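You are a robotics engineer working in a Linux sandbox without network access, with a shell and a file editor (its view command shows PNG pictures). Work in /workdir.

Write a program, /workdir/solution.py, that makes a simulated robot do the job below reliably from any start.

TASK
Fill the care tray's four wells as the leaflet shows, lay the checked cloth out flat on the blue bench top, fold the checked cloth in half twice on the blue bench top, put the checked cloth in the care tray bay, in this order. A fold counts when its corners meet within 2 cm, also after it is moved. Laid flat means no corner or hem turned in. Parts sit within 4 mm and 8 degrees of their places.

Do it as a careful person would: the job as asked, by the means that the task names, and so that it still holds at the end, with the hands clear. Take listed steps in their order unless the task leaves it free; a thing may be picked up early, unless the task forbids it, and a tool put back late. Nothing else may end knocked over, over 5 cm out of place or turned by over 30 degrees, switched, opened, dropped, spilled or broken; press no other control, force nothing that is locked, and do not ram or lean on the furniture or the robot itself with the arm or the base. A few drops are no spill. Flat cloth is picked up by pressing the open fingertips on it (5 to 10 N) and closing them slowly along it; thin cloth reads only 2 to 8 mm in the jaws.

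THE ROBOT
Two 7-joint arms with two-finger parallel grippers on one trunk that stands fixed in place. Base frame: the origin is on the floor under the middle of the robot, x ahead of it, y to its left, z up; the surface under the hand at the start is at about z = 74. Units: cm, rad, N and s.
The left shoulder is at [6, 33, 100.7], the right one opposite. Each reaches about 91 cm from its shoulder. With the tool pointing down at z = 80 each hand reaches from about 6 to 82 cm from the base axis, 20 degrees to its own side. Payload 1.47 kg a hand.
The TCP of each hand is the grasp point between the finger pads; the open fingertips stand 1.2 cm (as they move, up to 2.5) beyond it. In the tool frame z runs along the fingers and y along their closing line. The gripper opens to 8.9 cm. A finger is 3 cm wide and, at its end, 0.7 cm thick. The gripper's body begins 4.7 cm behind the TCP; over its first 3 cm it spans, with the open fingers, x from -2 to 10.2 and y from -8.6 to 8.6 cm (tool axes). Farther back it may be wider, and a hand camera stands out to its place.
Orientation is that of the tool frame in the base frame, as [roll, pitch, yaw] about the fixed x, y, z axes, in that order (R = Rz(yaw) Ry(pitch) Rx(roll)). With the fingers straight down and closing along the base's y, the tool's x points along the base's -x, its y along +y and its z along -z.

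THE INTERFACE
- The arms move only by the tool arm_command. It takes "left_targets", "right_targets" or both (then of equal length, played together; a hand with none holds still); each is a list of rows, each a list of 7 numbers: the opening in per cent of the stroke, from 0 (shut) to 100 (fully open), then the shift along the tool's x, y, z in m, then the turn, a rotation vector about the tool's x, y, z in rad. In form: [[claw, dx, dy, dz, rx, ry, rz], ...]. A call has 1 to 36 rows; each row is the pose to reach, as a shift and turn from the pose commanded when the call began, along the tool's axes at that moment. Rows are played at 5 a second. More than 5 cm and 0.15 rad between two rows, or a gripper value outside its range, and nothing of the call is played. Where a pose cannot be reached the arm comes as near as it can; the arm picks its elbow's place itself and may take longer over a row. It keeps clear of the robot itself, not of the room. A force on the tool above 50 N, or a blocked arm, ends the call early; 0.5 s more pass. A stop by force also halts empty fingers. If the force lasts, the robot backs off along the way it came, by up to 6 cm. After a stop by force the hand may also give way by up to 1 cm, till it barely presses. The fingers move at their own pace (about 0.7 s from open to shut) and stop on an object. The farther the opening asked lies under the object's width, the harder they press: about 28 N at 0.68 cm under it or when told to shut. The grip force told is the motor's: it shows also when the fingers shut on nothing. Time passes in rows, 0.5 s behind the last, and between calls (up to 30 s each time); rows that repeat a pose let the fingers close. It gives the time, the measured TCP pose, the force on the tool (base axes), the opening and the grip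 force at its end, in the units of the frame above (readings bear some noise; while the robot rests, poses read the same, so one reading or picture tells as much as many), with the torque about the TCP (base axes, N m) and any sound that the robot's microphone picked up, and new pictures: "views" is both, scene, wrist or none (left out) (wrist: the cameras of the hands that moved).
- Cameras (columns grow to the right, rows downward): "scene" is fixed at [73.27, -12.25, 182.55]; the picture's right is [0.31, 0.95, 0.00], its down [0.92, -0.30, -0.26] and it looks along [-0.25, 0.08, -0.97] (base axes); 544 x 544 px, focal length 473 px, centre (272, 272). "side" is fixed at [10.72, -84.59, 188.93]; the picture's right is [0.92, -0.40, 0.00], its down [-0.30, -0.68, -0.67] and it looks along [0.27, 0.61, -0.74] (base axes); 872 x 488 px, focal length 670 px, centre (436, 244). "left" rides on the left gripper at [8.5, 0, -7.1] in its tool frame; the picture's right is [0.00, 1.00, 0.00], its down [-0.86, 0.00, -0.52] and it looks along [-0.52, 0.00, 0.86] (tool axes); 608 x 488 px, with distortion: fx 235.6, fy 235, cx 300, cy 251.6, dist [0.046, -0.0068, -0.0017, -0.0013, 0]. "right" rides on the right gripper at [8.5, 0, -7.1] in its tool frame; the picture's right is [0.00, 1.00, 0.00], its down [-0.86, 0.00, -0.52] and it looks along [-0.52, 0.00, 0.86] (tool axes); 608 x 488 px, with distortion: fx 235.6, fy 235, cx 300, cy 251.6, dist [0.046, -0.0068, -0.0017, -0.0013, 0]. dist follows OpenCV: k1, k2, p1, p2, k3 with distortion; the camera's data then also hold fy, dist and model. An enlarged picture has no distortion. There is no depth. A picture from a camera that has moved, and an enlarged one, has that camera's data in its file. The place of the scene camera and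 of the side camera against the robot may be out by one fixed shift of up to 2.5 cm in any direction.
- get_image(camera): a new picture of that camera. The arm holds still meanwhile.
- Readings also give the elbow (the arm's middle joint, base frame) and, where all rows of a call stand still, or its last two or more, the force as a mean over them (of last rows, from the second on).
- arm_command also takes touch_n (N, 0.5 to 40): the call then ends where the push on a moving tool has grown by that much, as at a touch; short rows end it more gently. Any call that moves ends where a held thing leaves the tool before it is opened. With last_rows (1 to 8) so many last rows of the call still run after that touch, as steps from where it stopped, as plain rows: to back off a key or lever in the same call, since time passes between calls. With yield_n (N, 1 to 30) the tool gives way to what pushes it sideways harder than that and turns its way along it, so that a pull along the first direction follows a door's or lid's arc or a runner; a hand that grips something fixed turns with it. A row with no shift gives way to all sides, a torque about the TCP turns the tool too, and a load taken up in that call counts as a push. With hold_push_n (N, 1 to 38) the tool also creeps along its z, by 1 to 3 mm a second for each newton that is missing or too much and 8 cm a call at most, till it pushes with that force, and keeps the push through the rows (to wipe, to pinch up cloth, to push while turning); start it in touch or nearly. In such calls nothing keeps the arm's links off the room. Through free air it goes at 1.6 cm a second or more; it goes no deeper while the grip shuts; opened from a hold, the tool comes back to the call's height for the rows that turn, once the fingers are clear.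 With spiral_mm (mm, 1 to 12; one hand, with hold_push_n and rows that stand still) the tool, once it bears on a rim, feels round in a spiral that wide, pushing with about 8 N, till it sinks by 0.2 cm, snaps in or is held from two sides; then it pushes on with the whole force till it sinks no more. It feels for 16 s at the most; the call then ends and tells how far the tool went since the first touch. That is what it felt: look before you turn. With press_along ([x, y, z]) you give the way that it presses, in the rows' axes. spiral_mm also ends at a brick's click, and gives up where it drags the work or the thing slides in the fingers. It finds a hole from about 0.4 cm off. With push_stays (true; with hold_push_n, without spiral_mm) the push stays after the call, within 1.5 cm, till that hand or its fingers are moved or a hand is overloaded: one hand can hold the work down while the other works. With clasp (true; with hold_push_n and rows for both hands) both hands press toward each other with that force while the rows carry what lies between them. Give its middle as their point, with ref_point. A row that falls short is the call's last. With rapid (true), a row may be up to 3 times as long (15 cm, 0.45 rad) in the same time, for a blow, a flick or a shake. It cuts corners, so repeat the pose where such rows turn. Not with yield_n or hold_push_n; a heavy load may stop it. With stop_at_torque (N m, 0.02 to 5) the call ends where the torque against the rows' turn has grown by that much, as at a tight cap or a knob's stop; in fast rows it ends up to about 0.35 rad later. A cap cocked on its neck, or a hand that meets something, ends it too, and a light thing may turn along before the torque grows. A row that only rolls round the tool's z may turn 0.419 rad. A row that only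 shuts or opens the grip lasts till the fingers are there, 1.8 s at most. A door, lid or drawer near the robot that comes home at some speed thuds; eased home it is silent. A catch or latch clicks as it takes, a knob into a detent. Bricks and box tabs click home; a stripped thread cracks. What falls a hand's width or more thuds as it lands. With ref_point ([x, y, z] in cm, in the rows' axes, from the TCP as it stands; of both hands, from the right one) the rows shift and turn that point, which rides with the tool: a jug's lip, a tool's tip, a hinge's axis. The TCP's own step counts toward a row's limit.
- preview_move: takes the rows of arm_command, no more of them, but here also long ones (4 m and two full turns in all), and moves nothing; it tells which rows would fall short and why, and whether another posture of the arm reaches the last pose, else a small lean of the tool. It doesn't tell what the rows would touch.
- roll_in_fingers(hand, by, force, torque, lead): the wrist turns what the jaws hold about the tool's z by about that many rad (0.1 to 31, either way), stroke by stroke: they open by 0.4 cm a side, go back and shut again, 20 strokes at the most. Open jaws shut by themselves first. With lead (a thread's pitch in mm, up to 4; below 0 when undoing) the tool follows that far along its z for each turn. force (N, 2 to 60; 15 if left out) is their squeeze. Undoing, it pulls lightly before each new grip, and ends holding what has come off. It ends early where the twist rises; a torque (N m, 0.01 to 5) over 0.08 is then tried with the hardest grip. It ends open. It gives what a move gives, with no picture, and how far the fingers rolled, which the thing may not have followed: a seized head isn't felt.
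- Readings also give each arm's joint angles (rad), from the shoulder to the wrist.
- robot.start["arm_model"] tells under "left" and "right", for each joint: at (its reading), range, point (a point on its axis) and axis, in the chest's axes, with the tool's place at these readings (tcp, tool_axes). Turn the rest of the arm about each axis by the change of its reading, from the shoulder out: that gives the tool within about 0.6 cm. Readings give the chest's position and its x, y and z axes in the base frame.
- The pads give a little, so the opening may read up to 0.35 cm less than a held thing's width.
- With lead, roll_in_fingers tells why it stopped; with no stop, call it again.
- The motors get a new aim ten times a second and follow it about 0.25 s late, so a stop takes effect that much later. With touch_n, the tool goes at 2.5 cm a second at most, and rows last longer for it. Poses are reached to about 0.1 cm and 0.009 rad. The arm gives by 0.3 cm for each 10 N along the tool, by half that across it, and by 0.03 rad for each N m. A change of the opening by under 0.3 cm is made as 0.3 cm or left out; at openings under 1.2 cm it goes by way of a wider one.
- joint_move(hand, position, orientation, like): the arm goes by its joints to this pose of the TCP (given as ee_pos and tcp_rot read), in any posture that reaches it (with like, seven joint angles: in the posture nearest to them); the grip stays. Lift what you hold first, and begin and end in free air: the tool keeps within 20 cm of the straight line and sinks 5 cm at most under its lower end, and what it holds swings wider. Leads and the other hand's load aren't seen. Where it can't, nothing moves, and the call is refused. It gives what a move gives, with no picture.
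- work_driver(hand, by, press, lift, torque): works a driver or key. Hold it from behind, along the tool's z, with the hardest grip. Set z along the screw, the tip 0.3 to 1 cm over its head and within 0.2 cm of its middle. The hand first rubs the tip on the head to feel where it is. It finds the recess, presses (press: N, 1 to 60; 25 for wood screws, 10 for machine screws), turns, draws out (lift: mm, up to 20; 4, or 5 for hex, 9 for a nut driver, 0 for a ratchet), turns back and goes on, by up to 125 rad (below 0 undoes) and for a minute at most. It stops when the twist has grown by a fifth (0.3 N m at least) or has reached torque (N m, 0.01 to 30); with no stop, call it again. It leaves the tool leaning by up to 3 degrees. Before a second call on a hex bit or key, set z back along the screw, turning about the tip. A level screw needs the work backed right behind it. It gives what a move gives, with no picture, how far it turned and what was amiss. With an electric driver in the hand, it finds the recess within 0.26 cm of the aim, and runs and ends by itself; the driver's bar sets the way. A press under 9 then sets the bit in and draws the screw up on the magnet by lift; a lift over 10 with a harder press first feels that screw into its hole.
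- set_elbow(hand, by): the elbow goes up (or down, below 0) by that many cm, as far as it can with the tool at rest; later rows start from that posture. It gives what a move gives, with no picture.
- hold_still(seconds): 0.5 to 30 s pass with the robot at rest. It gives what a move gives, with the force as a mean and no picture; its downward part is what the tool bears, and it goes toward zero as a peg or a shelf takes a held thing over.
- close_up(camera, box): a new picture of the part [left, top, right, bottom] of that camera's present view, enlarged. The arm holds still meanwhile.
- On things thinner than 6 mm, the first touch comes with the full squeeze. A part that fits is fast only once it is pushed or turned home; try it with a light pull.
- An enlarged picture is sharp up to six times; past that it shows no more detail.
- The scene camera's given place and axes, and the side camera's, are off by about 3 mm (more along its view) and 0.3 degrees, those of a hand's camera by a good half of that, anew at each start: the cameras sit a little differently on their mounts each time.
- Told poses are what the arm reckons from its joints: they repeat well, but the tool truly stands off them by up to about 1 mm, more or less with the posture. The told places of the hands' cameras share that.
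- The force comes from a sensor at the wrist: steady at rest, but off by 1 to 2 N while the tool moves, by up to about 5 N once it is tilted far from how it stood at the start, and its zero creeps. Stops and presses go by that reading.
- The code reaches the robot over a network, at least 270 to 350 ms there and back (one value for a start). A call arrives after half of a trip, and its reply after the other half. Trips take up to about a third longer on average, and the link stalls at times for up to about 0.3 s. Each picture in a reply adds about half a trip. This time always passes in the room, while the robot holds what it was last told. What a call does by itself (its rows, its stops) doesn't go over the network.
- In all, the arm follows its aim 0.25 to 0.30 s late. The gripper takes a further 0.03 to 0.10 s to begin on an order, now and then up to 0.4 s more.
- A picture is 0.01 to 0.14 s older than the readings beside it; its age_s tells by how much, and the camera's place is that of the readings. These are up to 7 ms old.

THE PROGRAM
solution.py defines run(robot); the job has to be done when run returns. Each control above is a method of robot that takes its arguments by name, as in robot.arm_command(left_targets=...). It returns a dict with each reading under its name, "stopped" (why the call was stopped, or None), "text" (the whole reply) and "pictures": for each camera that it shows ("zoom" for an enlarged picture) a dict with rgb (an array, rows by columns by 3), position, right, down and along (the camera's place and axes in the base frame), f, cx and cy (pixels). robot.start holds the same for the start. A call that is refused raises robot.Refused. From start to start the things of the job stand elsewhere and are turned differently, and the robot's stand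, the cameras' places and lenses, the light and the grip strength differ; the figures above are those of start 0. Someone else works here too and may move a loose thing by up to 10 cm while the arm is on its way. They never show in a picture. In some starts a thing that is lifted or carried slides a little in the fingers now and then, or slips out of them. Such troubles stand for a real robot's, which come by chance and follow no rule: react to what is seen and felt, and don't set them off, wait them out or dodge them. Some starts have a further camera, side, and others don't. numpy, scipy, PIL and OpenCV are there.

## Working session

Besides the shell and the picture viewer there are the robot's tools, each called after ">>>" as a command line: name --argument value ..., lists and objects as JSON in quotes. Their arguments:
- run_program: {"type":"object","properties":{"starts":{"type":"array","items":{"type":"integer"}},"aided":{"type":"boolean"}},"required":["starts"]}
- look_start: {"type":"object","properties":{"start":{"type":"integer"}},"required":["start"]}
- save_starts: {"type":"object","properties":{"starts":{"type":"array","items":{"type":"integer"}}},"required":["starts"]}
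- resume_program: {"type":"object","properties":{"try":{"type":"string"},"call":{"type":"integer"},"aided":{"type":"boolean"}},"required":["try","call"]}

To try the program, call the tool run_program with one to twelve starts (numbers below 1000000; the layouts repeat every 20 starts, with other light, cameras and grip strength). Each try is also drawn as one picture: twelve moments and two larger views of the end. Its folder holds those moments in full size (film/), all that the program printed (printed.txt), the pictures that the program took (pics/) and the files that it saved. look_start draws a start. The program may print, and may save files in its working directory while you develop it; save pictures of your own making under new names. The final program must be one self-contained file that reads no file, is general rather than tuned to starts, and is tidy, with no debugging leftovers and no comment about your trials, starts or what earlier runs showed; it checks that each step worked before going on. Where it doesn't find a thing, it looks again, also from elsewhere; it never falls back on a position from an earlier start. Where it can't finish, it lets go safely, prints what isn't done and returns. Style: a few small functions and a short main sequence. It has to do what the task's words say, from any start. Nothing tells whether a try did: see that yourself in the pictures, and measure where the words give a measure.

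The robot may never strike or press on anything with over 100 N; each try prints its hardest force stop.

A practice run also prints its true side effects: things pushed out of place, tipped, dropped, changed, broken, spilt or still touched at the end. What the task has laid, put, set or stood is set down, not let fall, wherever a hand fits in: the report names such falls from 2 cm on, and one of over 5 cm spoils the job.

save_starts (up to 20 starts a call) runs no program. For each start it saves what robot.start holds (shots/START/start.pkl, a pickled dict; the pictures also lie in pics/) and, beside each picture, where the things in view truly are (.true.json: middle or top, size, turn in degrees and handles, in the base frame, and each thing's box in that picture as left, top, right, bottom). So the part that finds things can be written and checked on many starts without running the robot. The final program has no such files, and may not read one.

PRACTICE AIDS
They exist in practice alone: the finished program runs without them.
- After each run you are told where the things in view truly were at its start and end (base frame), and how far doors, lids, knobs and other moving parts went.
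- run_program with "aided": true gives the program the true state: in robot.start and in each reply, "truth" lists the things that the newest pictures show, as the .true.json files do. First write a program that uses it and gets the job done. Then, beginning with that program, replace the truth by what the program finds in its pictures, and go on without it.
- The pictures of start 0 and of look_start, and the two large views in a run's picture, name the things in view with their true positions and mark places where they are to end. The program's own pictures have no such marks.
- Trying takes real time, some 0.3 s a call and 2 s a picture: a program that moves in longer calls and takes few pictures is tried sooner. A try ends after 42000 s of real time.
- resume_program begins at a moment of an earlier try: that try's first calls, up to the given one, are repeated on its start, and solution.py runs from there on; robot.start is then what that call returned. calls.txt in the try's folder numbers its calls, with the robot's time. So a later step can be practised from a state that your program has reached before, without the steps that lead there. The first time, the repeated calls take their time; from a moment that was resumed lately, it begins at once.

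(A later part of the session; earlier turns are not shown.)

```bash
cd /workdir && wc -l src/*.py dev/*.py | tail -50 && cat mk.sh && cat src/m0_head.py src/m1_motion.py
```

```text
    15 dev/c1.py
    52 dev/dbg.py
    25 dev/e1.py
    32 dev/e10.py
    15 dev/e11.py
    30 dev/e12.py
    20 dev/e13.py
    40 dev/e2.py
    16 dev/e3.py
    36 dev/e4.py
    31 dev/e5.py
    15 dev/e6.py
    16 dev/e7.py
    29 dev/e8.py
    18 dev/e9.py
     7 dev/f1.py
    19 dev/f2.py
    10 dev/g1.py
    19 dev/hist.py
    28 dev/kin.py
    28 dev/lib2.py
    14 dev/lib3.py
    25 dev/lib4.py
    12 dev/look1.py
    10 dev/looks.py
    15 dev/off.py
    16 dev/ortho.py
     1 dev/r.py
     8 dev/rect.py
     8 dev/t_all.py
    10 dev/t_bay.py
     6 dev/t_bench.py
    21 dev/t_brush.py
    28 dev/t_cloth.py
    10 dev/t_find.py
     7 dev/t_lie.py
    10 dev/t_mask.py
    18 dev/t_plan.py
    12 dev/t_rounds.py
    15 dev/t_tray.py
    28 dev/x1.py
    19 dev/x2.py
    18 dev/x3.py
    17 dev/x4.py
    25 dev/x5.py
    10 dev/x6.py
     6 dev/x7.py
     9 dev/x8.py
    14 dev/xh.py
  2446 total
#!/bin/bash
cat "$@" > /workdir/solution.py
"""Fill the care tray, spread the checked cloth, fold it twice and lay it in the tray's bay.

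Lengths are in cm, angles in degrees, heights are counted from the bench top.
"""
from collections import namedtuple
from itertools import chain, combinations, product

import cv2
import numpy as np
from scipy import ndimage, optimize, spatial
from scipy.spatial.transform import Rotation

DEBUG = True
BENCH_Z = 74.0
HANDS = ("left", "right")
SIDE = {"left": 1, "right": -1}
SHOULDER = {"left": np.array([6.0, 33.0, 100.7]), "right": np.array([6.0, -33.0, 100.7])}
FINGERTIP = 2.5      # how far the fingertips stand beyond the TCP
STROKE = 8.88        # the jaws' full opening
LENS = np.array([8.5, 0, -7.0])      # a hand's camera in the tool frame, and its axes
LENS_AXES = np.array([[0, 1, 0], [-0.856, 0, -0.517], [-0.517, 0, 0.856]])

TRAY = np.array([14.6, 11.55])       # half its length and width
RIM, WELL_FLOOR, BAY_FLOOR = 2.8, 1.4, 0.6
BAY, BAY_HALF = np.array([-3.05, 0]), 10.75      # in the tray's frame, like the wells and the block they are in
BLOCK, BLOCK_HALF = np.array([11.2, 0]), np.array([3.4, 11.55])

# The parts in the leaflet's order. Body is the height of the widest stretch, hold that of the fingertips
# in a grasp; rounds are the circles (height, radius) that show from above, the uppermost first.
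Part = namedtuple("Part", "name radius height body hold rounds well")
PARTS = (Part("flax oil bottle", 1.8, 9.9, 6.2, 3.6, ((9.8, 1.05), (6.0, 1.8)), (10.9, 8.25)),
         Part("wax tin", 2.5, 3.4, 3.4, 1.5, ((3.3, 2.47), (3.4, 1.9)), (10.9, 2.7)),
         Part("scouring salt jar", 1.95, 7.0, 7.0, 3.0, ((6.9, 1.9),), (10.9, -2.95)),
         Part("pot brush", 2.2, 7.1, 3.5, 1.6, ((6.5, 1.63), (3.5, 2.2)), (10.9, -8.15)))
BOTTLE, TIN, JAR, BRUSH = PARTS
PLAY = 0.1                           # between a part and the wall of its well


class Trouble(Exception):
    """A step cannot be finished."""


# ---------------------------------------------------------------- geometry

def heading(angle):
    return np.array([np.cos(np.radians(angle)), np.sin(np.radians(angle))])


def angle_of(v):
    return float(np.degrees(np.arctan2(v[1], v[0])))


def wrap(angle, period=360):
    return (angle + period / 2) % period - period / 2


def length(v):
    return float(np.linalg.norm(v))


def unit(v):
    return np.asarray(v, float) / max(length(v), 1e-9)


def turned(points, angle):
    """Points in the plane, turned about the origin."""
    return np.asarray(points, float) @ np.array([heading(angle), heading(angle + 90)])


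def bearing(hand, xy):
    """The direction in which a place lies from a hand's shoulder."""
    return angle_of(np.asarray(xy[:2]) - SHOULDER[hand][:2])


def spot(xy, height, yaw, grip, lean=(0, 0)):
    """A hand's pose: where its fingertips are, which way its camera side faces,
    its opening in per cent, and by how much its fingers lean toward x and y."""
    return np.array([xy[0], xy[1], height, yaw, grip, lean[0], lean[1]], float)


def tool_pose(s):
    """The TCP's position and axes at a spot."""
    upright = Rotation.from_euler("xyz", [180, 0, s[3]], degrees=True)
    axes = (Rotation.from_rotvec([s[6], -s[5], 0], degrees=True) * upright).as_matrix()
    return np.array([s[0], s[1], BENCH_Z + s[2]]) - FINGERTIP * axes[:, 2], axes


def reach_left(hand, s, shifts=np.zeros((1, 2))):
    """How much of the arm's reach is to spare at a spot, for each of some shifts of it."""
    position, axes = tool_pose(s)
    arm = position + np.c_[shifts, np.zeros(len(shifts))] - 24.7 * axes[:, 2] - SHOULDER[hand]
    sideways = arm - np.outer(arm @ axes[:, 2], axes[:, 2])
    return 62.5 - np.linalg.norm(arm - 7.6 * sideways / np.linalg.norm(sideways, axis=1, keepdims=True), axis=1)


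def reaching(hand, s, level=False):
    """The spot with its fingers leaning outward as far as the arm's reach needs; if level, both tips stay at one height."""
    s, outward = s.copy(), heading(bearing(hand, s))
    if level:
        outward = heading(s[3]) * np.sign(heading(s[3]) @ outward)
    for _ in range(20 if level else 50):
        if reach_left(hand, s)[0] > 0:
            break
        s[5:] += outward
    return s


def posture(model, chest, position, axes):
    """Joint angles that reach a pose with the elbow up."""
    points = np.array(model["point"]) + chest
    joints = np.array(model["axis"])
    aim = np.radians(angle_of(position - points[0]))
    turn = wrap(np.arctan2(axes[1, 0], axes[0, 0]) - aim, 2 * np.pi)
    low, high = np.array(model["range"]).T + [[0.05], [-0.05]]

    def miss(q):
        tcp = np.array(model["tcp"]) + chest
        tool = np.array(model["tool_axes"]).T
        for i in reversed(range(7)):
            step = Rotation.from_rotvec(joints[i] * (q[i] - model["at"][i])).as_matrix()
            tcp, tool = points[i] + step @ (tcp - points[i]), step @ tool
        return np.r_[(tcp - position) / 30, Rotation.from_matrix(tool @ axes.T).as_rotvec(), 0.02 * q[2]]

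    guess = np.array([aim, 0, 0, 1.6, 0, 1.5, -turn]) * [joints[0, 2], 1, 1, 1, 1, 1, joints[0, 2]]
    return optimize.least_squares(miss, np.clip(guess, low, high), bounds=(low, high)).x


# ---------------------------------------------------------------- moving

class Rig:
    """The robot with its newest readings."""

    def __init__(self, robot):
        self.robot = robot
        self.now = robot.start
        self.lens_error = {h: np.zeros(3) for h in HANDS}
        self.grip = {h: round(100 * min(1, self.opening(h) / STROKE)) * (self.opening(h) > 1.2) for h in HANDS}

    def call(self, control, **arguments):
        reply = getattr(self.robot, control)(**arguments)
        if "left_ee_pos" in reply:
            self.now = reply
        return reply

    def opening(self, hand):
        return self.now[hand + "_opening"]

    def force(self, hand):
        return np.array(self.now[hand + "_force"])

    def pose(self, hand):
        axes = Rotation.from_euler("xyz", self.now[hand + "_tcp_rot"]).as_matrix()
        return np.array(self.now[hand + "_ee_pos"], float), axes

    def at(self, hand):
        """The hand's present spot; its yaw tells how far the wrist is wound up."""
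        position, axes = self.pose(hand)
        tip = position + FINGERTIP * axes[:, 2]
        lean = unit(axes[:2, 2]) * np.degrees(np.arccos(np.clip(-axes[2, 2], -1, 1)))
        yaw = angle_of(Rotation.from_rotvec([-lean[1], lean[0], 0], degrees=True).apply(axes[:, 0]))
        wound = bearing(hand, tip) + SIDE[hand] * np.degrees(self.now[hand + "_joint angles"][6])
        return spot(tip, tip[2] - BENCH_Z, wound + wrap(yaw - wound), self.grip[hand], lean)

    def shifted(self, hand, by=(0, 0), up=0, grip=None):
        s = self.at(hand)
        s[:3] += [by[0], by[1], up]
        s[4] = s[4] if grip is None else grip
        return s

    def rows(self, paths):
        """Paths of spots as the robot takes them: as shifts and turns from where each hand is."""
        rows = {}
        for hand, path in paths.items():
            origin, frame = self.pose(hand)
            rows[hand + "_targets"] = [
                [float(grip), *(frame.T @ (position - origin) / 100).tolist(),
                 *Rotation.from_matrix(frame.T @ axes).as_rotvec().tolist()]
                for grip, position, axes in ((s[4], *tool_pose(s)) for s in path)]
        return rows

    def play(self, paths, **options):
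        """Plays one spot a row. True if every hand got to its last one."""
        for first in range(0, len(next(iter(paths.values()))), 36):
            piece = {hand: path[first:first + 36] for hand, path in paths.items()}
            self.grip.update({hand: path[-1][4] for hand, path in piece.items()})
            if self.call("arm_command", **self.rows(piece), **options)["stopped"]:
                return False
            if "hold_push_n" not in options and any(
                    length(self.pose(hand)[0] - tool_pose(path[-1])[0]) > 0.8 for hand, path in piece.items()):
                return False
        return True

    def paths(self, ways, step, turn):
        """Fills in between each hand's spots, keeping the hands in step with each other."""
        last = {hand: self.at(hand) for hand in ways}
        paths = {hand: [] for hand in ways}
        for targets in zip(*ways.values()):
            goal = {hand: reaching(hand, s) for hand, s in zip(ways, targets)}
            count = 1
            for hand, s in goal.items():
                s[3] = bearing(hand, s) + wrap(s[3] - bearing(hand, s))
                change = s - last[hand]
                count = max(count, length(change[:3]) / step, (abs(change[3]) + length(change[5:])) / turn)
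            shares = np.linspace(0, 1, int(np.ceil(count)) + 1)[1:]
            for hand, s in goal.items():
                paths[hand] += [last[hand] + share * (s - last[hand]) for share in shares]
            last = goal
        return paths

    def move(self, ways, step=4.0, rest=0, **options):
        """Takes each hand through its list of spots."""
        return self.play({hand: path + path[-1:] * rest for hand, path in self.paths(ways, step, 7.5).items()}, **options)

    def can_move(self, ways):
        try:
            reply = self.call("preview_move", **self.rows(self.paths(ways, 40, 60)))
        except self.robot.Refused as e:
            if DEBUG: print('   preview refused', str(e)[:150])
            return False
        if DEBUG: print('   preview', reply['text'][:260].replace('\n', ' '))
        return not any("short" in name for name in reply)

    def swing(self, hand, s):
        """Takes a hand to a spot by its joints, which also brings the elbow back up."""
        position, axes = tool_pose(reaching(hand, s))
        like = posture(self.robot.start["arm_model"][hand], np.array(self.now["chest position"]), position, axes)
        try:
            self.call("joint_move", hand=hand, position=position.tolist(), like=like.tolist(),
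                      orientation=Rotation.from_matrix(axes).as_euler("xyz").tolist())
        except self.robot.Refused:
            return False
        return self.grip[hand] == s[4] or self.move({hand: [s]})
```

```bash
cd /workdir && cat src/m7_fold.py
```

```text
# ---------------------------------------------------------------- folding the cloth and putting it away

def middle_lines(cloth):
    """The two lines that halve an oblong cloth, each by its ends, the shorter one first."""
    corners = cloth.oblong()[0]
    middles = (corners + np.roll(corners, 1, axis=0)) / 2
    return sorted((middles[::2], middles[1::2]), key=lambda ends: length(ends[0] - ends[1]))


def first_fold_plans(things, cloth):
    """The first fold is laid aslant, to leave both arms room at the short line of the second."""
    for (a, b), turn in product(middle_lines(cloth), (90, -90)):
        along = unit(b - a)
        pinches = (Pinch(xy, angle_of(along) + turn, 45) for xy in (a + 2 * along, b - 2 * along))
        yield from pair_plans(things, *pinches, FIRST_FOLD, (60, -60, 53, -53))


def second_fold_plans(things, cloth, crease_side):
    """The second fold is laid with its crease toward the robot. Its lower half bends wider, so it gets a little more."""
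    hems, crease = sorted(middle_lines(cloth)[0], key=lambda xy: xy @ heading(crease_side))
    along = unit(crease - hems)
    for facing in angle_of(along) + np.array([90, -90]):
        pinches = (Pinch(xy - 0.25 * heading(facing), facing, 55) for xy in (hems + 1.6 * along, crease - 2 * along))
        yield from (plan for plan in pair_plans(things, *pinches, SECOND_FOLD, (15, 0, 30)) if heading(plan.direction)[0] < 0)


def towing(course, ahead):
    """The spots that tow the folded cloth along a course of places and heights, the hand turning as the cloth does."""
    way, tail = [], course[0][:2] - 9 * ahead
    for a, b in zip(course, course[1:]):
        for point in np.linspace(a, b, int(length(b - a) / 2) + 2)[1:]:
            ahead = unit(point[:2] - tail)
            tail = point[:2] - 9 * ahead
            way.append(spot(point, point[2], angle_of(ahead) + 90, 0, -20 * ahead))
    return way


def stow(rig, things, cloth, crease_side):
    """Takes the folded cloth by the middle of its crease and tows it over the rim into the bay, its layers lying
    on each other all the way. Returns where it then is, and which way its crease faces."""
    park(rig, "left")
    survey(rig, things)
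    crease, opposite = max((ends[::way] for ends in middle_lines(cloth) for way in (1, -1)),
                           key=lambda ends: ends[0] @ heading(crease_side))
    outward = unit(crease - opposite)
    grasp, held = spot(crease - outward, 0.9, angle_of(outward) + 90, 45, -5 * outward), crease - 3 * outward
    course = [np.r_[held, 1], np.r_[held, 4]]
    course += [np.r_[things.tray.place(BAY + (-0.3, y)), height] for y, height in ((19, 7), (2, 7), (-4, 3.1), (-6.5, 1.9))]
    if rig.move({"right": [grasp + [0, 0, 15, 0, 0, 0, 0]]}) and pinch_up(rig, {"right": grasp}, 0.3, -outward):
        if not rig.move({"right": towing(course, outward)}, step=2.5) and holding(rig, ["right"]):
            rig.move({"right": [rig.shifted("right", up=1.9 - rig.at("right")[2])]}, step=0.5, touch_n=5)
        if DEBUG: info(rig, ['right'], 'stow'); cc(rig)
    end = rig.at("right")
    let_go(rig, ["right"], 30)
    return end[:2] - 6 * heading(end[3] - 90), end[3] - 90


def put_cloth_away(rig, things):
    """Looks at the cloth and does the next thing that it needs, till it lies folded in the bay.

    A fold is made by lifting the cloth by its middle line, so that its halves hang together, and laying it down."""
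    spreader, expected, creases = Spreader(), np.array([52., 35]), []
    for _ in range(ROUNDS):
        cloth = look_at_cloth(rig, things, expected)
        times = next((times for times in range(len(creases) + 1) if cloth.lies_folded(times)), None)
        if times == 2 and things.tray.distance(cloth.outline, BAY, BAY_HALF).max() < 0.3:
            return
        plan = None
        if times == 0 and not spreader.wipes:
            plan = first_possible(rig, first_fold_plans(things, cloth))
        elif times == 1:
            plan = first_possible(rig, second_fold_plans(things, cloth, creases[0]))
        if plan:
            done, expected = relay(rig, plan)
            creases = creases[:times] + [plan.direction] * done
            if DEBUG: say('FOLD%d' % (times + 1) + ('' if done else ' FAILED'), plan.direction); folded(rig, plan)
        elif times == 2 and things.free_bench(cloth.outline).min() > -1:
            expected, creases[1] = stow(rig, things, cloth, creases[1])
            if DEBUG: say('STOW')
        else:
            if DEBUG and times: say('NOFOLD', times)
            spreader = Spreader() if creases else spreader
            expected, creases = spreader.step(rig, things, cloth), []
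    raise Trouble("the cloth does not lie folded in the bay")


# ---------------------------------------------------------------- the job

def fill_tray(rig, things):
    for part in PARTS:
        if part not in things.placed:
            fill_well(rig, things, part)


def run(robot):
    rig, things = Rig(robot), Things()
    try:
        park(rig, "left")
        survey(rig, things)
        calibrate(rig, things)
        fill_tray(rig, things)
        if DEBUG: say('filled', _n[0], rig.now['t'])
        put_cloth_away(rig, things)
        things.placed = {part for part in PARTS if seated(rig, things, part)}
        if DEBUG: say('SEATED', len(things.placed))
        fill_tray(rig, things)
        print("Done: the wells are filled and the folded cloth lies in the bay.")
    except Trouble as trouble:
        print("Not done:", trouble)
        if DEBUG: say('TROUBLE', trouble)
    for hand in HANDS:
        park(rig, hand)
```

```bash
cd /workdir && cat src/m6_spread.py
```

```text
# ---------------------------------------------------------------- lifting and laying the cloth

PARKED = {"left": spot((30, 52), 25, 40, 45), "right": spot((38, -42), 25, -15, 45)}

# Where a hand pinches, which way from there is to lead when the cloth is laid, and the jaws' opening.
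Pinch = namedtuple("Pinch", "xy facing opening")

# A hand's way leads over the cloth, onto it, up, over to the laying's course, out to the full width and along it.
Plan = namedtuple("Plan", "merit ways middle direction laying")
OVER, ONTO, UP, HIGH, ACROSS, TAUT, READY = range(7)

# A manner of laying held cloth down. The course is that of the fingertips: how far ahead of the laid cloth's
# middle, how high, and how far the wrist leads. The cover is the bench that it takes: how far ahead and to each side.
# The jaws hold at least so much of it, and let it go by opening to so many per cent.
Laying = namedtuple("Laying", "course cover thickness release")
BY_TIP = Laying(((-23, 47, 0), (-23, 45, 0), (22, 3, 0), (24, 0.6, 0)), ((-26, 8), (0, 17), (27, 3)), 0.08, 45)
SPREADING = ((-23.5, 36, 0), (-23.5, 32, 0), (-10.5, 24, 0), (10.5, 4, 0), (13.5, 3, 0), (13.5, 0.4, 0))
BY_EDGE = Laying(SPREADING, ((-17, 15), (0, 22), (17, 17)), 0.08, 45)
BY_HEM = Laying(SPREADING, ((-22, 17), (0, 20), (17, 17)), 0.08, 45)
FOLDING = ((-15, 20, 0), (-15, 17, 0), (-7, 12.5, 10), (4, 2.3, 25), (7, 1.3, 25))
FIRST_FOLD = Laying(FOLDING, ((-11, 17), (9, 17)), 0.08, 30)
SECOND_FOLD = Laying(FOLDING, ((-13, 10), (9, 10)), 0.33, 30)


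def park(rig, hand):
    if length(rig.at(hand)[:3] - PARKED[hand][:3]) > 3:
        rise(rig, hand, 18)
        rig.swing(hand, PARKED[hand]) or rig.move({hand: [PARKED[hand]]})


def look_at_cloth(rig, things, expected):
    """The cloth as seen from over its middle. The search begins where it is expected."""
    for centre in (expected, *np.array([(52., 35), (55, 5), things.tray.centre, (35, 25), (70, 25), (50, 55)])):
        for _ in range(3):
            hand, other = HANDS[::-1] if length(centre - SHOULDER["right"][:2]) < 78 else HANDS
            park(rig, other)
            rise(rig, hand, 18)
            outward = bearing(hand, centre)
            rig.swing(hand, vantage(centre - 9 * heading(outward), 35, outward, 100, 31))
            view = snapshot(rig, hand, centre, 32)
            things.note_bench(view, centre)
            cloth = Cloth(view, grid(centre, 32, 0.1), things.tray, things.near_edge)
            if cloth.share <= SCRAP:
                break
            if length(cloth.centre - centre) < 7:
                if DEBUG: show(rig, cloth, things)
                return cloth
            centre = cloth.centre
    raise Trouble("the cloth is not to be seen")


def winding(hand, way):
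    """How far the wrist winds up along a way whose yaws run on without a jump."""
    turns = np.array([s[3] - bearing(hand, s) for s in way])
    return np.abs(turns - turns[0] + wrap(turns[0])).max()


def best_way_round(things, hand, way, liking):
    """The half turn, if any, that gives a hand the most room at its way's first spot and keeps its wrist from its stop."""
    def merit(turn):
        turned_way = way + [0, 0, 0, turn, 0, 0, 0]
        room = things.room(hand_points(reaching(hand, turned_way[0])))
        return min(room - 1, 0, (160 - winding(hand, turned_way)) / 4) - liking * turn / 180 - winding(hand, turned_way) / 1000

    turn = max((0, 180), key=merit)
    return turn, merit(turn)


def home_of(things):
    """The middle of the part of the bench where both hands work best."""
    return np.array([max(48, things.near_edge + 20), max(things.tray.centre[1] + 42, 4)])


def best_middle(things, laying, courses, direction):
    """Where to lay the cloth for the most room and reach to spare, and a merit for that place."""
    home = home_of(things)
    middles = grid(home, 18, 1.5).reshape(-1, 2)
    cover = turned([(ahead, way * side) for ahead, side in laying.cover for way in (-1, 1)], direction)
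    margins = [things.free_bench(middles[:, None] + cover).min(1) - 1]
    for hand, course in courses.items():
        for s in [*course[1:], *np.linspace(course[-3], course[-1], 4)[1:3]]:
            leaning = s.copy()
            leaning[5:] += (15 if s[2] < 5 else 30) * heading(bearing(hand, s[:2] + home))
            margins.append(0.6 * reach_left(hand, leaning, middles))
            if s[2] < 25:
                margins.append(things.room(hand_points(s) + np.c_[middles, np.zeros(len(middles))][:, None]) - 1)
        if laying is FIRST_FOLD:
            next_pinch = 7 * heading(direction) * SIDE[hand] * np.sign(heading(direction)[1])
            margins.append(0.6 * reach_left(hand, spot(next_pinch, 0.5, 0, 0), middles) - 0.5)
    upright = np.min([reach_left(hand, course[-1], middles) for hand, course in courses.items()], axis=0)
    merits = np.minimum(np.min(margins, axis=0), 1.5) + 0.25 * np.minimum(upright, 1) - 0.05 * np.linalg.norm(middles - home, axis=1)
    return middles[np.argmax(merits)], merits.max()


def can_pinch(things, hand, s):
    return (reach_left(hand, s)[0] > 0 and things.room(hand_points(s)) > 0
            and s[0] > things.near_edge + 1.5 and s[1] < things.left_edge - 1.5)


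def hands_clear(ways):
    """Whether two hands keep clear of each other at each spot of their ways."""
    return len(ways) == 1 or all(spatial.distance.cdist(hand_points(a), hand_points(b)).min() > 1.2
                                 for a, b in zip(*ways.values()))


def plans(things, pinches, laying, facing, directions, merit=0, width=None):
    """Plans to pinch the cloth and lay it with its facing side toward each of some directions."""
    centre = np.mean([pinch.xy for pinch in pinches.values()], axis=0)
    span = np.ptp([pinch.xy @ heading(facing + 90) for pinch in pinches.values()])
    width = span if width is None else width
    height = min(laying.course[0][1], 20 if span else np.inf)
    for rank, direction in enumerate(directions):
        ways, worth = {}, merit - 0.15 * rank
        for hand, (xy, own, opening) in pinches.items():
            side = np.sign(round((xy - centre) @ heading(facing + 90)))
            yaw, aside = facing + 90 * side, side * max(14 - span / 2, 0) * heading(facing + 90)
            way = [spot(xy + aside, 16, yaw + wrap(own - facing), opening), spot(xy, 0.5, yaw + wrap(own - facing), opening),
                   spot(xy, 4, yaw + wrap(own - facing), 0), spot(xy, height, yaw, 0)]
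            for apart, (ahead, high, lead) in [(min(span, width), laying.course[0])] + [(width, p) for p in laying.course]:
                way.append(spot(home_of(things) + turned((ahead, side * apart / 2), direction), high,
                                yaw + wrap(direction - facing), 0, -lead * heading(direction)))
            way = np.array(way)
            turn, ease = best_way_round(things, hand, way[ONTO:], 0.4 * abs(side) + 9 * (0 < span < 24))
            way[:, 3] += turn
            way[ONTO] = reaching(hand, way[ONTO], level=True)
            way[ACROSS:, :2] -= home_of(things)
            ways[hand], worth = way, worth + ease - 0.1 * length(way[ONTO, 5:])
        middle, room = best_middle(things, laying, {hand: way[TAUT:] for hand, way in ways.items()}, direction)
        for way in ways.values():
            way[ACROSS:, :2] += middle
        if room > -4 and hands_clear(ways) and all(
                can_pinch(things, hand, way[ONTO]) and winding(hand, way) < 170 for hand, way in ways.items()):
            yield Plan(worth + room, ways, middle, direction, laying)


def pair_plans(things, a, b, laying, slants, merit=0, width=None):
    """Plans for two pinches, with either hand at the first. They lay the cloth at each of some slants
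    from the course that has the hands side by side."""
    for hands in (HANDS, HANDS[::-1]):
        pinches = dict(zip(hands, (a, b)))
        pair = angle_of(pinches["left"].xy - pinches["right"].xy)
        awkward = abs(wrap(pair - 90 - np.mean([bearing(hand, pinch.xy) for hand, pinch in pinches.items()])))
        across = 1 if wrap(pair - angle_of(heading(a.facing) + heading(b.facing))) > 0 else -1
        if awkward < 105:
            yield from plans(things, pinches, laying, pair - 90 * across,
                             90 - 90 * across + np.array(slants), merit - (awkward / 80) ** 2, width)


def first_possible(rig, choices):
    """The best of some plans that the arms can follow, with an idle hand out of the way, or None."""
    for plan in sorted(choices, key=lambda plan: -plan.merit)[:8]:
        for hand in set(HANDS) - set(plan.ways):
            park(rig, hand)
        if rig.can_move(plan.ways):
            if DEBUG: print('  plan merit %.1f' % plan.merit, plan.middle.round(), plan.direction, {h: np.round(w[[1, 4, -1]][:, [0, 1, 3]]).tolist() for h, w in plan.ways.items()})
            return plan
    return None


def holding(rig, hands, thickness=0.08):
    return all(rig.opening(hand) > thickness for hand in hands)


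def pinch_up(rig, spots, thickness, pinned=(0, 0)):
    """Presses the open fingertips on the cloth and closes them along it. True if each hand then holds enough;
    else they smooth their pleats out again. The finger that lies toward pinned stays, and the other one comes to it."""
    if not rig.move({hand: [s + [0, 0, 3, 0, 0, 0, 0]] for hand, s in spots.items()}):
        return False
    rig.move({hand: [s] for hand, s in spots.items()}, step=0.5, touch_n=5)
    paths = {}
    for hand, s in spots.items():
        paths[hand] = [spot(s[:2] + np.array(pinned) * (s[4] - grip) * STROKE / 200, rig.at(hand)[2], s[3], grip, s[5:])
                       for grip in [s[4]] * 5 + list(np.arange(s[4] - 7, 14, -7)) + [0] * 4]
    rig.play(paths, hold_push_n=6)
    rig.move({hand: [rig.shifted(hand, up=0.3)] for hand in spots}, rest=2)
    if DEBUG: info(rig, spots, 'pinch')
    if holding(rig, spots, thickness):
        return True
    rig.play({hand: path[:2:-1] for hand, path in paths.items()}, hold_push_n=4)
    rig.move({hand: [rig.shifted(hand, up=4)] for hand in spots})
    return False


def let_go(rig, hands, opening=45):
    rig.move({hand: [rig.shifted(hand, grip=opening)] for hand in hands}, rest=1)
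    rig.move({hand: [rig.shifted(hand, -8 * rig.pose(hand)[1][:2, 2], 8)] for hand in hands}, step=2)


def put_down(rig, ways):
    """Lays whatever still hangs from the hands on the bench, along the rest of their ways if they can."""
    if any(holding(rig, [hand]) for hand in ways):
        stage = READY if rig.at(next(iter(ways)))[2] > 15 else -2
        if not any(rig.move({hand: way[first:] for hand, way in ways.items()}, step=2) for first in (stage, -2)):
            for hand in ways:
                rig.move({hand: [rig.shifted(hand, up=1.5 - rig.at(hand)[2])]}, step=0.5, touch_n=5)
    let_go(rig, ways)


def pinch_in_turn(rig, spots, thickness):
    """Pinches with one hand after the other: the open side of a doubled cloth gives both layers only if it goes first."""
    rig.move({hand: [s + [0, 0, 4, 0, 0, 0, 0]] for hand, s in spots.items()})
    return all(pinch_up(rig, {hand: s}, thickness) for hand, s in spots.items())


def relay(rig, plan):
    """Pinches the cloth, lifts it and lays it down. Returns whether all went as planned, and where it now is."""
    ways = plan.ways

    def follow(first, last, **options):
        return rig.move({hand: way[first:last] for hand, way in ways.items()}, **options) and holding(rig, ways)

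    follow(OVER, ONTO)
    take = pinch_in_turn if plan.laying is SECOND_FOLD else pinch_up
    if not take(rig, {hand: way[ONTO] for hand, way in ways.items()}, plan.laying.thickness):
        let_go(rig, ways)
        return False, np.mean([way[ONTO, :2] for way in ways.values()], axis=0)
    done = follow(UP, TAUT, step=2.5)
    if done and all(length(way[TAUT] - way[ACROSS]) > 0.2 for way in ways.values()):
        if not follow(TAUT, READY, step=0.4, touch_n=4):
            for hand, way in ways.items():
                way[TAUT:, :2] += rig.at(hand)[:2] - way[TAUT, :2] + 0.7 * unit(way[ACROSS, :2] - way[TAUT, :2])
    done = done and follow(READY, READY + 1, step=3, rest=3)
    if DEBUG: cc(rig, 'hang'); info(rig, ways)
    done = done and follow(READY + 1, None, step=2)
    if done:
        let_go(rig, ways, plan.laying.release)
    else:
        put_down(rig, ways)
    return done, plan.middle


# ---------------------------------------------------------------- spreading the cloth

SQUARE_ON = (0, 15, -15, 30, -30)


def hem_pinch(hold, side_inset):
    return Pinch(hold.xy + 3.2 * hold.inward + side_inset * abs(hold.side) * hold.along, angle_of(-hold.inward), 45)


def hem_holds(cloth):
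    """Pairs of holds on one hem, with their merit and the length of hem between them."""
    corners = [(index, cloth.corner(index)) for index, _ in cloth.tips()]
    corners = [(index, holds) for index, holds in corners if holds[0].sure > 0.55]
    for a, b in combinations([hold for _, holds in corners for hold in holds], 2):
        join = unit(b.xy - a.xy)
        fit = min(a.along @ join, -b.along @ join)
        if a.kind == b.kind and a.side != b.side and fit > 0 and 20 < length(b.xy - a.xy) < CLOTH + 1.5:
            same_face = cross(a.along, a.inward) * cross(b.along, b.inward) < 0
            yield 1 + a.sure + b.sure + fit - 2 * (not same_face), a, b, CLOTH - 0.2
    for index, holds in corners:
        for way, hold in zip((1, -1), holds):
            end, run = cloth.hem_end(index, way, hold.kind)
            if end and length(end.xy - hold.xy) > 17:
                yield hold.sure + run / CLOTH, hold, end, run


def hem_plans(things, cloth):
    """Plans to lift the cloth by one hem. Where corners may lie on each other, a deeper pinch takes the upper one."""
    for merit, a, b, run in sorted(hem_holds(cloth), key=lambda pair: -pair[0]):
        inset = 5 if b.side and cloth.share < 0.58 else 1.7
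        yield pair_plans(things, hem_pinch(a, inset), hem_pinch(b, inset), BY_HEM, SQUARE_ON, merit,
                         run - inset * (1 + abs(b.side)))


def edge_plans(things, cloth):
    """Plans to lift the cloth by the ends of a long side of its outline, so that all other folds fall open."""
    hull = cv2.approxPolyDP(cv2.convexHull(cloth.outline.astype(np.float32)), 2, True)[:, 0]
    for a, b in zip(hull, np.roll(hull, 1, axis=0)):
        ends = [cloth.inside(end, 2.5) for end in (a, b)]
        span, outward = length(ends[0] - ends[1]), angle_of(ends[0] - ends[1]) + 90
        outward += 180 * (heading(outward) @ (a + b - 2 * cloth.centre) < 0)
        if 16 < span < 40:
            yield from pair_plans(things, *(Pinch(end, outward, 45) for end in ends), BY_EDGE, SQUARE_ON[:3],
                                  -abs(span - 27) / 5, min(span + 10, 38))


def tip_pinches(cloth):
    """Places to lift the cloth by one hand, the best first: true corners, other sharp points, its middle."""
    pinches = [(-9, Pinch(cloth.inside(cloth.centre, 4), facing, 50)) for facing in (0, 90)]
    for index, angle in cloth.tips():
        xy, sure = cloth.outline[index], cloth.corner(index)[0].sure
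        inward = unit(cloth.stretch(index, -4, 4).mean(0) - xy)
        pinches.append((2 * ramp(sure, 0.5, 0.9) - angle / 100 - 0.02 * xy[0], Pinch(xy + 3.3 * inward, angle_of(-inward), 50)))
    return [pinch for _, pinch in sorted(pinches, key=lambda pair: -pair[0])]


def tip_plans(things, cloth):
    for pinch in tip_pinches(cloth):
        yield chain(*(plans(things, {hand: pinch}, BY_TIP, pinch.facing, (90, 70, 110, 270, 250, 290)) for hand in HANDS))


def wipe(rig, things, ends, outward, distance):
    """Strokes two corners outward and draws the cloth their way, which pulls its curls and pleats flat."""
    ends = sorted(ends, key=lambda xy: -xy[1])
    ways = {}
    for hand, corner, other in zip(HANDS, ends, ends[::-1]):
        along = unit(other - corner)
        way = np.array([spot(corner - back * outward + aside * along, height, angle_of(-along), 0) for back, aside, height
                        in ((3.5, 3.5, 14), (3.5, 3.5, 0.7), (1.2, 1.5, 0.5), (1.2 - distance, 1.1, 0.5))])
        way[:, 3] += best_way_round(things, hand, way[::-1], 0.4)[0]
        ways[hand] = way
    if rig.move({hand: way[:2] for hand, way in ways.items()}):
        rig.move({hand: way[2:3] for hand, way in ways.items()}, step=0.7)
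        rig.play({hand: [reaching(hand, way[2] + share * (way[3] - way[2]))
                         for share in (0, 0, 0, 0.15, 0.3, 0.5, 0.7, 0.85, 1, 1)] for hand, way in ways.items()}, hold_push_n=4)
        if DEBUG: info(rig, ways, 'wipe')
    rig.move({hand: [rig.shifted(hand, up=8)] for hand in ways}, step=3)


def mend(rig, things, corner, inward):
    """Frees a corner that is tucked under: lifts it by its diagonal and sets it down backward."""
    hand, other = sorted(HANDS, key=lambda hand: length(corner - SHOULDER[hand][:2] - 30 * heading(0)))
    way = np.array([spot(corner + inset * inward, height, angle_of(-inward), grip) for inset, height, grip
                    in ((4.6, 14, 45), (4.6, 0.5, 45), (4.6, 3, 0), (1.6, 3, 0), (1.6, 1.5, 0), (3.1, 0.5, 0))])
    way[:, 3] += best_way_round(things, hand, way[1:], 0)[0]
    park(rig, other)
    if rig.move({hand: way[:1]}) and pinch_up(rig, {hand: reaching(hand, way[1], level=True)}, 0.08):
        rig.move({hand: way[2:]}, step=1, rest=1)
    let_go(rig, [hand])


class Spreader:
    """Opens the cloth out step by step, and remembers what the last steps did."""

    def __init__(self):
        self.wipes, self.missed = [], []
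        self.widest, self.stuck, self.mends = 0, 0, 0

    def is_new(self, plan):
        return not any(all(length(way[ONTO, :2] - xy) < 3 for way, xy in zip(plan.ways.values(), places))
                       for places in self.missed if len(places) == len(plan.ways))

    def smooth(self, rig, things, cloth):
        """Wipes or mends a cloth that is nearly flat. False if neither is due."""
        corners, gaps = cloth.oblong()
        if self.wipes and cloth.share > 0.86:
            direction, distance = self.wipes.pop(0)
            ends = np.argsort(corners @ heading(direction))[2:]
            if gaps[ends].max() < 2.6:
                if DEBUG: say('WIPE')
                wipe(rig, things, corners[ends], unit(corners[ends].mean(0) - corners.mean(0)), distance)
                return True
        self.wipes = []
        if self.mends < 3 and cloth.lies_folded(0, tuck=2.6):
            inward = unit(corners.mean(0) - corners[np.argmax(gaps)])
            if DEBUG: say('MEND', gaps.max().round(1))
            mend(rig, things, corners[np.argmax(gaps)], inward)
            self.mends, self.wipes = self.mends + 1, [(180 * (inward[0] > 0), 3)]
            return True
        return False

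    def step(self, rig, things, cloth):
        """Smooths or relays the cloth once, and returns where it then is."""
        if self.smooth(rig, things, cloth):
            return cloth.centre
        if not self.missed:
            self.stuck = 0 if cloth.share > self.widest + 0.04 else self.stuck + 1
            self.widest = max(self.widest, cloth.share)
        by_two = chain(hem_plans(things, cloth), [edge_plans(things, cloth)]) if self.stuck < 3 else ()
        for choices in chain(by_two, tip_plans(things, cloth)):
            plan = first_possible(rig, filter(self.is_new, choices))
            if plan:
                done, xy = relay(rig, plan)
                if DEBUG: say(('TIP' if len(plan.ways) == 1 else 'HEM' if plan.laying is BY_HEM else 'EDGE') + ('' if done else ' FAILED'), plan.direction)
                self.widest, self.mends = self.widest * (plan.laying is not BY_TIP), 0
                if done and plan.laying is not BY_TIP:
                    self.wipes = [(plan.direction + 180, 6), (plan.direction, 2)]
                self.missed = [] if done else self.missed[-2:] + [[way[ONTO, :2] for way in plan.ways.values()]]
                return xy
        if DEBUG: say('NOPLAN')
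        self.missed, self.stuck = [], 0
        survey(rig, things)
        return cloth.centre
```

```bash
cd /workdir && cat src/m5_cloth.py
```

```text
# ---------------------------------------------------------------- seeing the cloth

CLOTH = 33.4         # the length of a hem
CHECK = CLOTH / 12   # from one red check to the next
FIRST_CHECK = 0.85   # from two of the hems to the first red check; from the other two it is half a period more
SCRAP = 0.05         # a patch under this share of the cloth is taken for something else
TRACE = 0.25         # between the points of an outline

# A place on a hem: the directions along the hem and into the cloth, the kinds (+1 or -1) of that hem and, at a
# corner, of the hem that runs inward, and how sure all this is.
Hold = namedtuple("Hold", "xy along inward kind side sure")


def cloth_mask(warm, green, light, glare, seen, on_tray, cell):
    """The cloth among the places seen. Its pale checks are told from worn paint by the edges round them."""
    seen = ndimage.binary_erosion(seen, iterations=3)
    unlike = warm - 0.15 * light - green
    bench = seen & (unlike < 0.08)
    if bench.any():
        unlike += np.where(glare, 4, 0.6) * np.maximum(light - np.percentile(light[bench], 97), 0) * (warm > 0.1)
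    unlike[on_tray] = np.minimum(unlike, 0.87 - warm - 2.5 * green + 0.28 * np.minimum(light, 0))[on_tray]
    checked = seen & (disc_mean(seen & (green < -0.17) & (light > -2.2), 2.7, cell) > 0.005)
    marks = np.zeros(seen.shape, np.int32)
    marks[ndimage.binary_erosion(~checked | (unlike < 0.08), border_value=1)] = 1
    marks[ndimage.binary_erosion(checked & (unlike > 0.33), iterations=2)] = 2
    tones = np.dstack([np.minimum(unlike, 0.45), 0.4 * light, 0 * light])
    cv2.watershed(np.clip(128 + 150 * tones, 0, 255).astype(np.uint8), marks)
    mask = largest(disc_mean(marks == 2, 0.3, cell) > 0.4)
    return ndimage.binary_fill_holes(disc_mean(disc_mean(mask, 1, cell) > 0.001, 1, cell) > 0.999)


class Cloth:
    """The cloth's outline and checks, as one picture shows them."""

    def __init__(self, view, places, tray, near_edge):
        height = 0.2 + BAY_FLOOR * (tray.distance(places) < 0)
        warm, green, light = (cv2.GaussianBlur(tint, (0, 0), 1) for tint in view.tints(places, height))
        colours = view.colours(places, height)
        seen = (colours.max(2) > 0) & (tray.distance(places, BLOCK, BLOCK_HALF) > 0) & (places[..., 0] > near_edge - 1.5)
        self.places, self.cell = places, cell_of(places)
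        self.red = (warm / 4 - green).astype(np.float32)
        mask = cloth_mask(warm, green, light, colours[..., 1] > 246, seen, tray.distance(places) < 1.5, self.cell)
        self.depth = ndimage.distance_transform_edt(mask) * self.cell
        self.share = mask.sum() * (self.cell / CLOTH) ** 2
        if self.share > SCRAP:
            self.centre = places[mask].mean(0)
            rim = max(cv2.findContours(mask.astype(np.uint8), cv2.RETR_EXTERNAL, cv2.CHAIN_APPROX_NONE)[0], key=len)
            rim = ndimage.gaussian_filter1d(places[rim[:, 0, 1], rim[:, 0, 0]], 2, axis=0, mode="wrap")
            run = np.r_[0, np.cumsum(np.linalg.norm(np.diff(rim, axis=0), axis=1))]
            self.outline = np.c_[tuple(np.interp(np.arange(0, run[-1], TRACE), run, values) for values in rim.T)]

    def inside(self, xy, depth):
        """The nearest place that lies so deep within the outline."""
        places = self.places[self.depth >= min(depth, self.depth.max())]
        return places[np.argmin(np.linalg.norm(places - xy, axis=1))]

    def stretch(self, index, start, end):
        """The outline from so many cm past one of its points to so many."""
        steps = np.round(np.linspace(start, end, round(abs(end - start) / TRACE) + 1) / TRACE).astype(int)
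        return self.outline.take(index + steps, axis=0, mode="wrap")

    def hem_match(self, origin, along, inward, depth):
        """Near +1 or -1 if the checks lie as they do beside a hem of that kind, else near 0."""
        ahead, deep = np.meshgrid(0.2 + np.arange(0, 2, 1 / 16) * CHECK, 0.2 + np.arange(0, depth, 1 / 16) * CHECK)
        cells = (origin + ahead[..., None] * along + deep[..., None] * inward - self.places[0, 0]) / self.cell
        red = cv2.remap(self.red, cells[..., ::-1].astype(np.float32), None, cv2.INTER_LINEAR)
        return float(np.mean(red * np.cos(2 * np.pi * (deep - FIRST_CHECK) / CHECK)) / (0.42 * red.std() + 0.002))

    def tips(self, span=3):
        """The outline's sharp points: their index and the angle there."""
        before, after = (np.roll(self.outline, round(way * span / TRACE), axis=0) - self.outline for way in (1, -1))
        angles = np.degrees(np.arctan2(cross(after, before), (after * before).sum(1))) % 360
        sharp = (angles == ndimage.minimum_filter1d(angles, round(span / TRACE), mode="wrap")) & (angles < 135)
        return [(index, angles[index]) for index in np.flatnonzero(sharp)]

    def corner(self, index):
        """The two holds at a sharp point of the outline, one for each of its hems."""
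        (a, first), (b, second) = (line_through(self.stretch(index, way * 0.75, way * 4)) for way in (1, -1))
        xy = self.outline[index]
        if cross(first, second) > 0.5:
            xy = a + first * cross(b - a, second) / cross(first, second)
        one, other = self.hem_match(xy, first, second, 2), self.hem_match(xy, second, first, 2)
        sure = min(abs(one), abs(other), 1) * ramp(abs(first @ second), 0.6, 0.25) * ramp(length(xy - self.outline[index]), 1.4, 0.7)
        return (Hold(xy, first, second, np.sign(one), np.sign(other), sure),
                Hold(xy, second, first, np.sign(other), np.sign(one), sure))

    def hem_end(self, index, way, kind):
        """Follows a hem from a corner. The farthest hold on it, and how far along that is."""
        found = None, 0
        for run in np.arange(4, CLOTH - 3):
            middle, along = line_through(self.stretch(index, way * (run - CHECK), way * (run + CHECK)))
            inward = turned(along, 90 * way)
            match = kind * self.hem_match(middle - CHECK * along, along, inward, 1)
            if match > 0.6:
                found = Hold(middle, -along, inward, kind, 0, min(match, 1)), run
            elif run > found[1] + 4:
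                break
        return found

    def oblong(self):
        """The corners of the four straight sides that fit the outline, and how far each is from the cloth."""
        box = cv2.boxPoints(cv2.minAreaRect(self.outline.astype(np.float32))).astype(float)
        sides = []
        for a, b in zip(box, np.roll(box, -1, axis=0)):
            share, off = (self.outline - a) @ (b - a) / length(b - a) ** 2, np.abs(cross(self.outline - a, unit(b - a)))
            near = (np.abs(share - 0.5) < 0.42) & (off < 2.5)
            sides.append(line_through(self.outline[near]) if near.sum() > 20 else (a, unit(b - a)))
        corners = np.array([a + u * cross(b - a, v) / cross(u, v) for (a, u), (b, v) in zip(sides[-1:] + sides, sides)])
        return corners, np.linalg.norm(self.outline[:, None] - corners, axis=2).min(0)

    def lies_folded(self, times, tuck=0.9):
        """Whether the outline is that of the cloth folded in half so many times, or flat with no deeper tuck at a corner."""
        corners, gaps = self.oblong()
        opposite = np.linalg.norm(corners - np.roll(corners, 1, axis=0), axis=1).reshape(2, 2)
        excess = opposite[:, np.argsort(opposite.sum(0))] - CLOTH / np.array([(1, 1), (2, 1), (2, 2)][times])
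        if times == 0:
            return self.share > 0.97 and excess.min() > -1.1 and excess.mean(0).min() > -0.6 and gaps.max() < tuck
        return self.share * 2 ** times > 0.92 and -1.3 < excess.min() and excess.max() < 1.2 and gaps.max() < 1.8


def cross(a, b):
    return a[..., 0] * b[..., 1] - a[..., 1] * b[..., 0]


def line_through(points):
    """The middle of some points, and the direction in which they run."""
    middle = points.mean(0)
    along = np.linalg.svd(points - middle)[2][0]
    return middle, along * np.sign(along @ (points[-1] - points[0]) + 1e-9)
```

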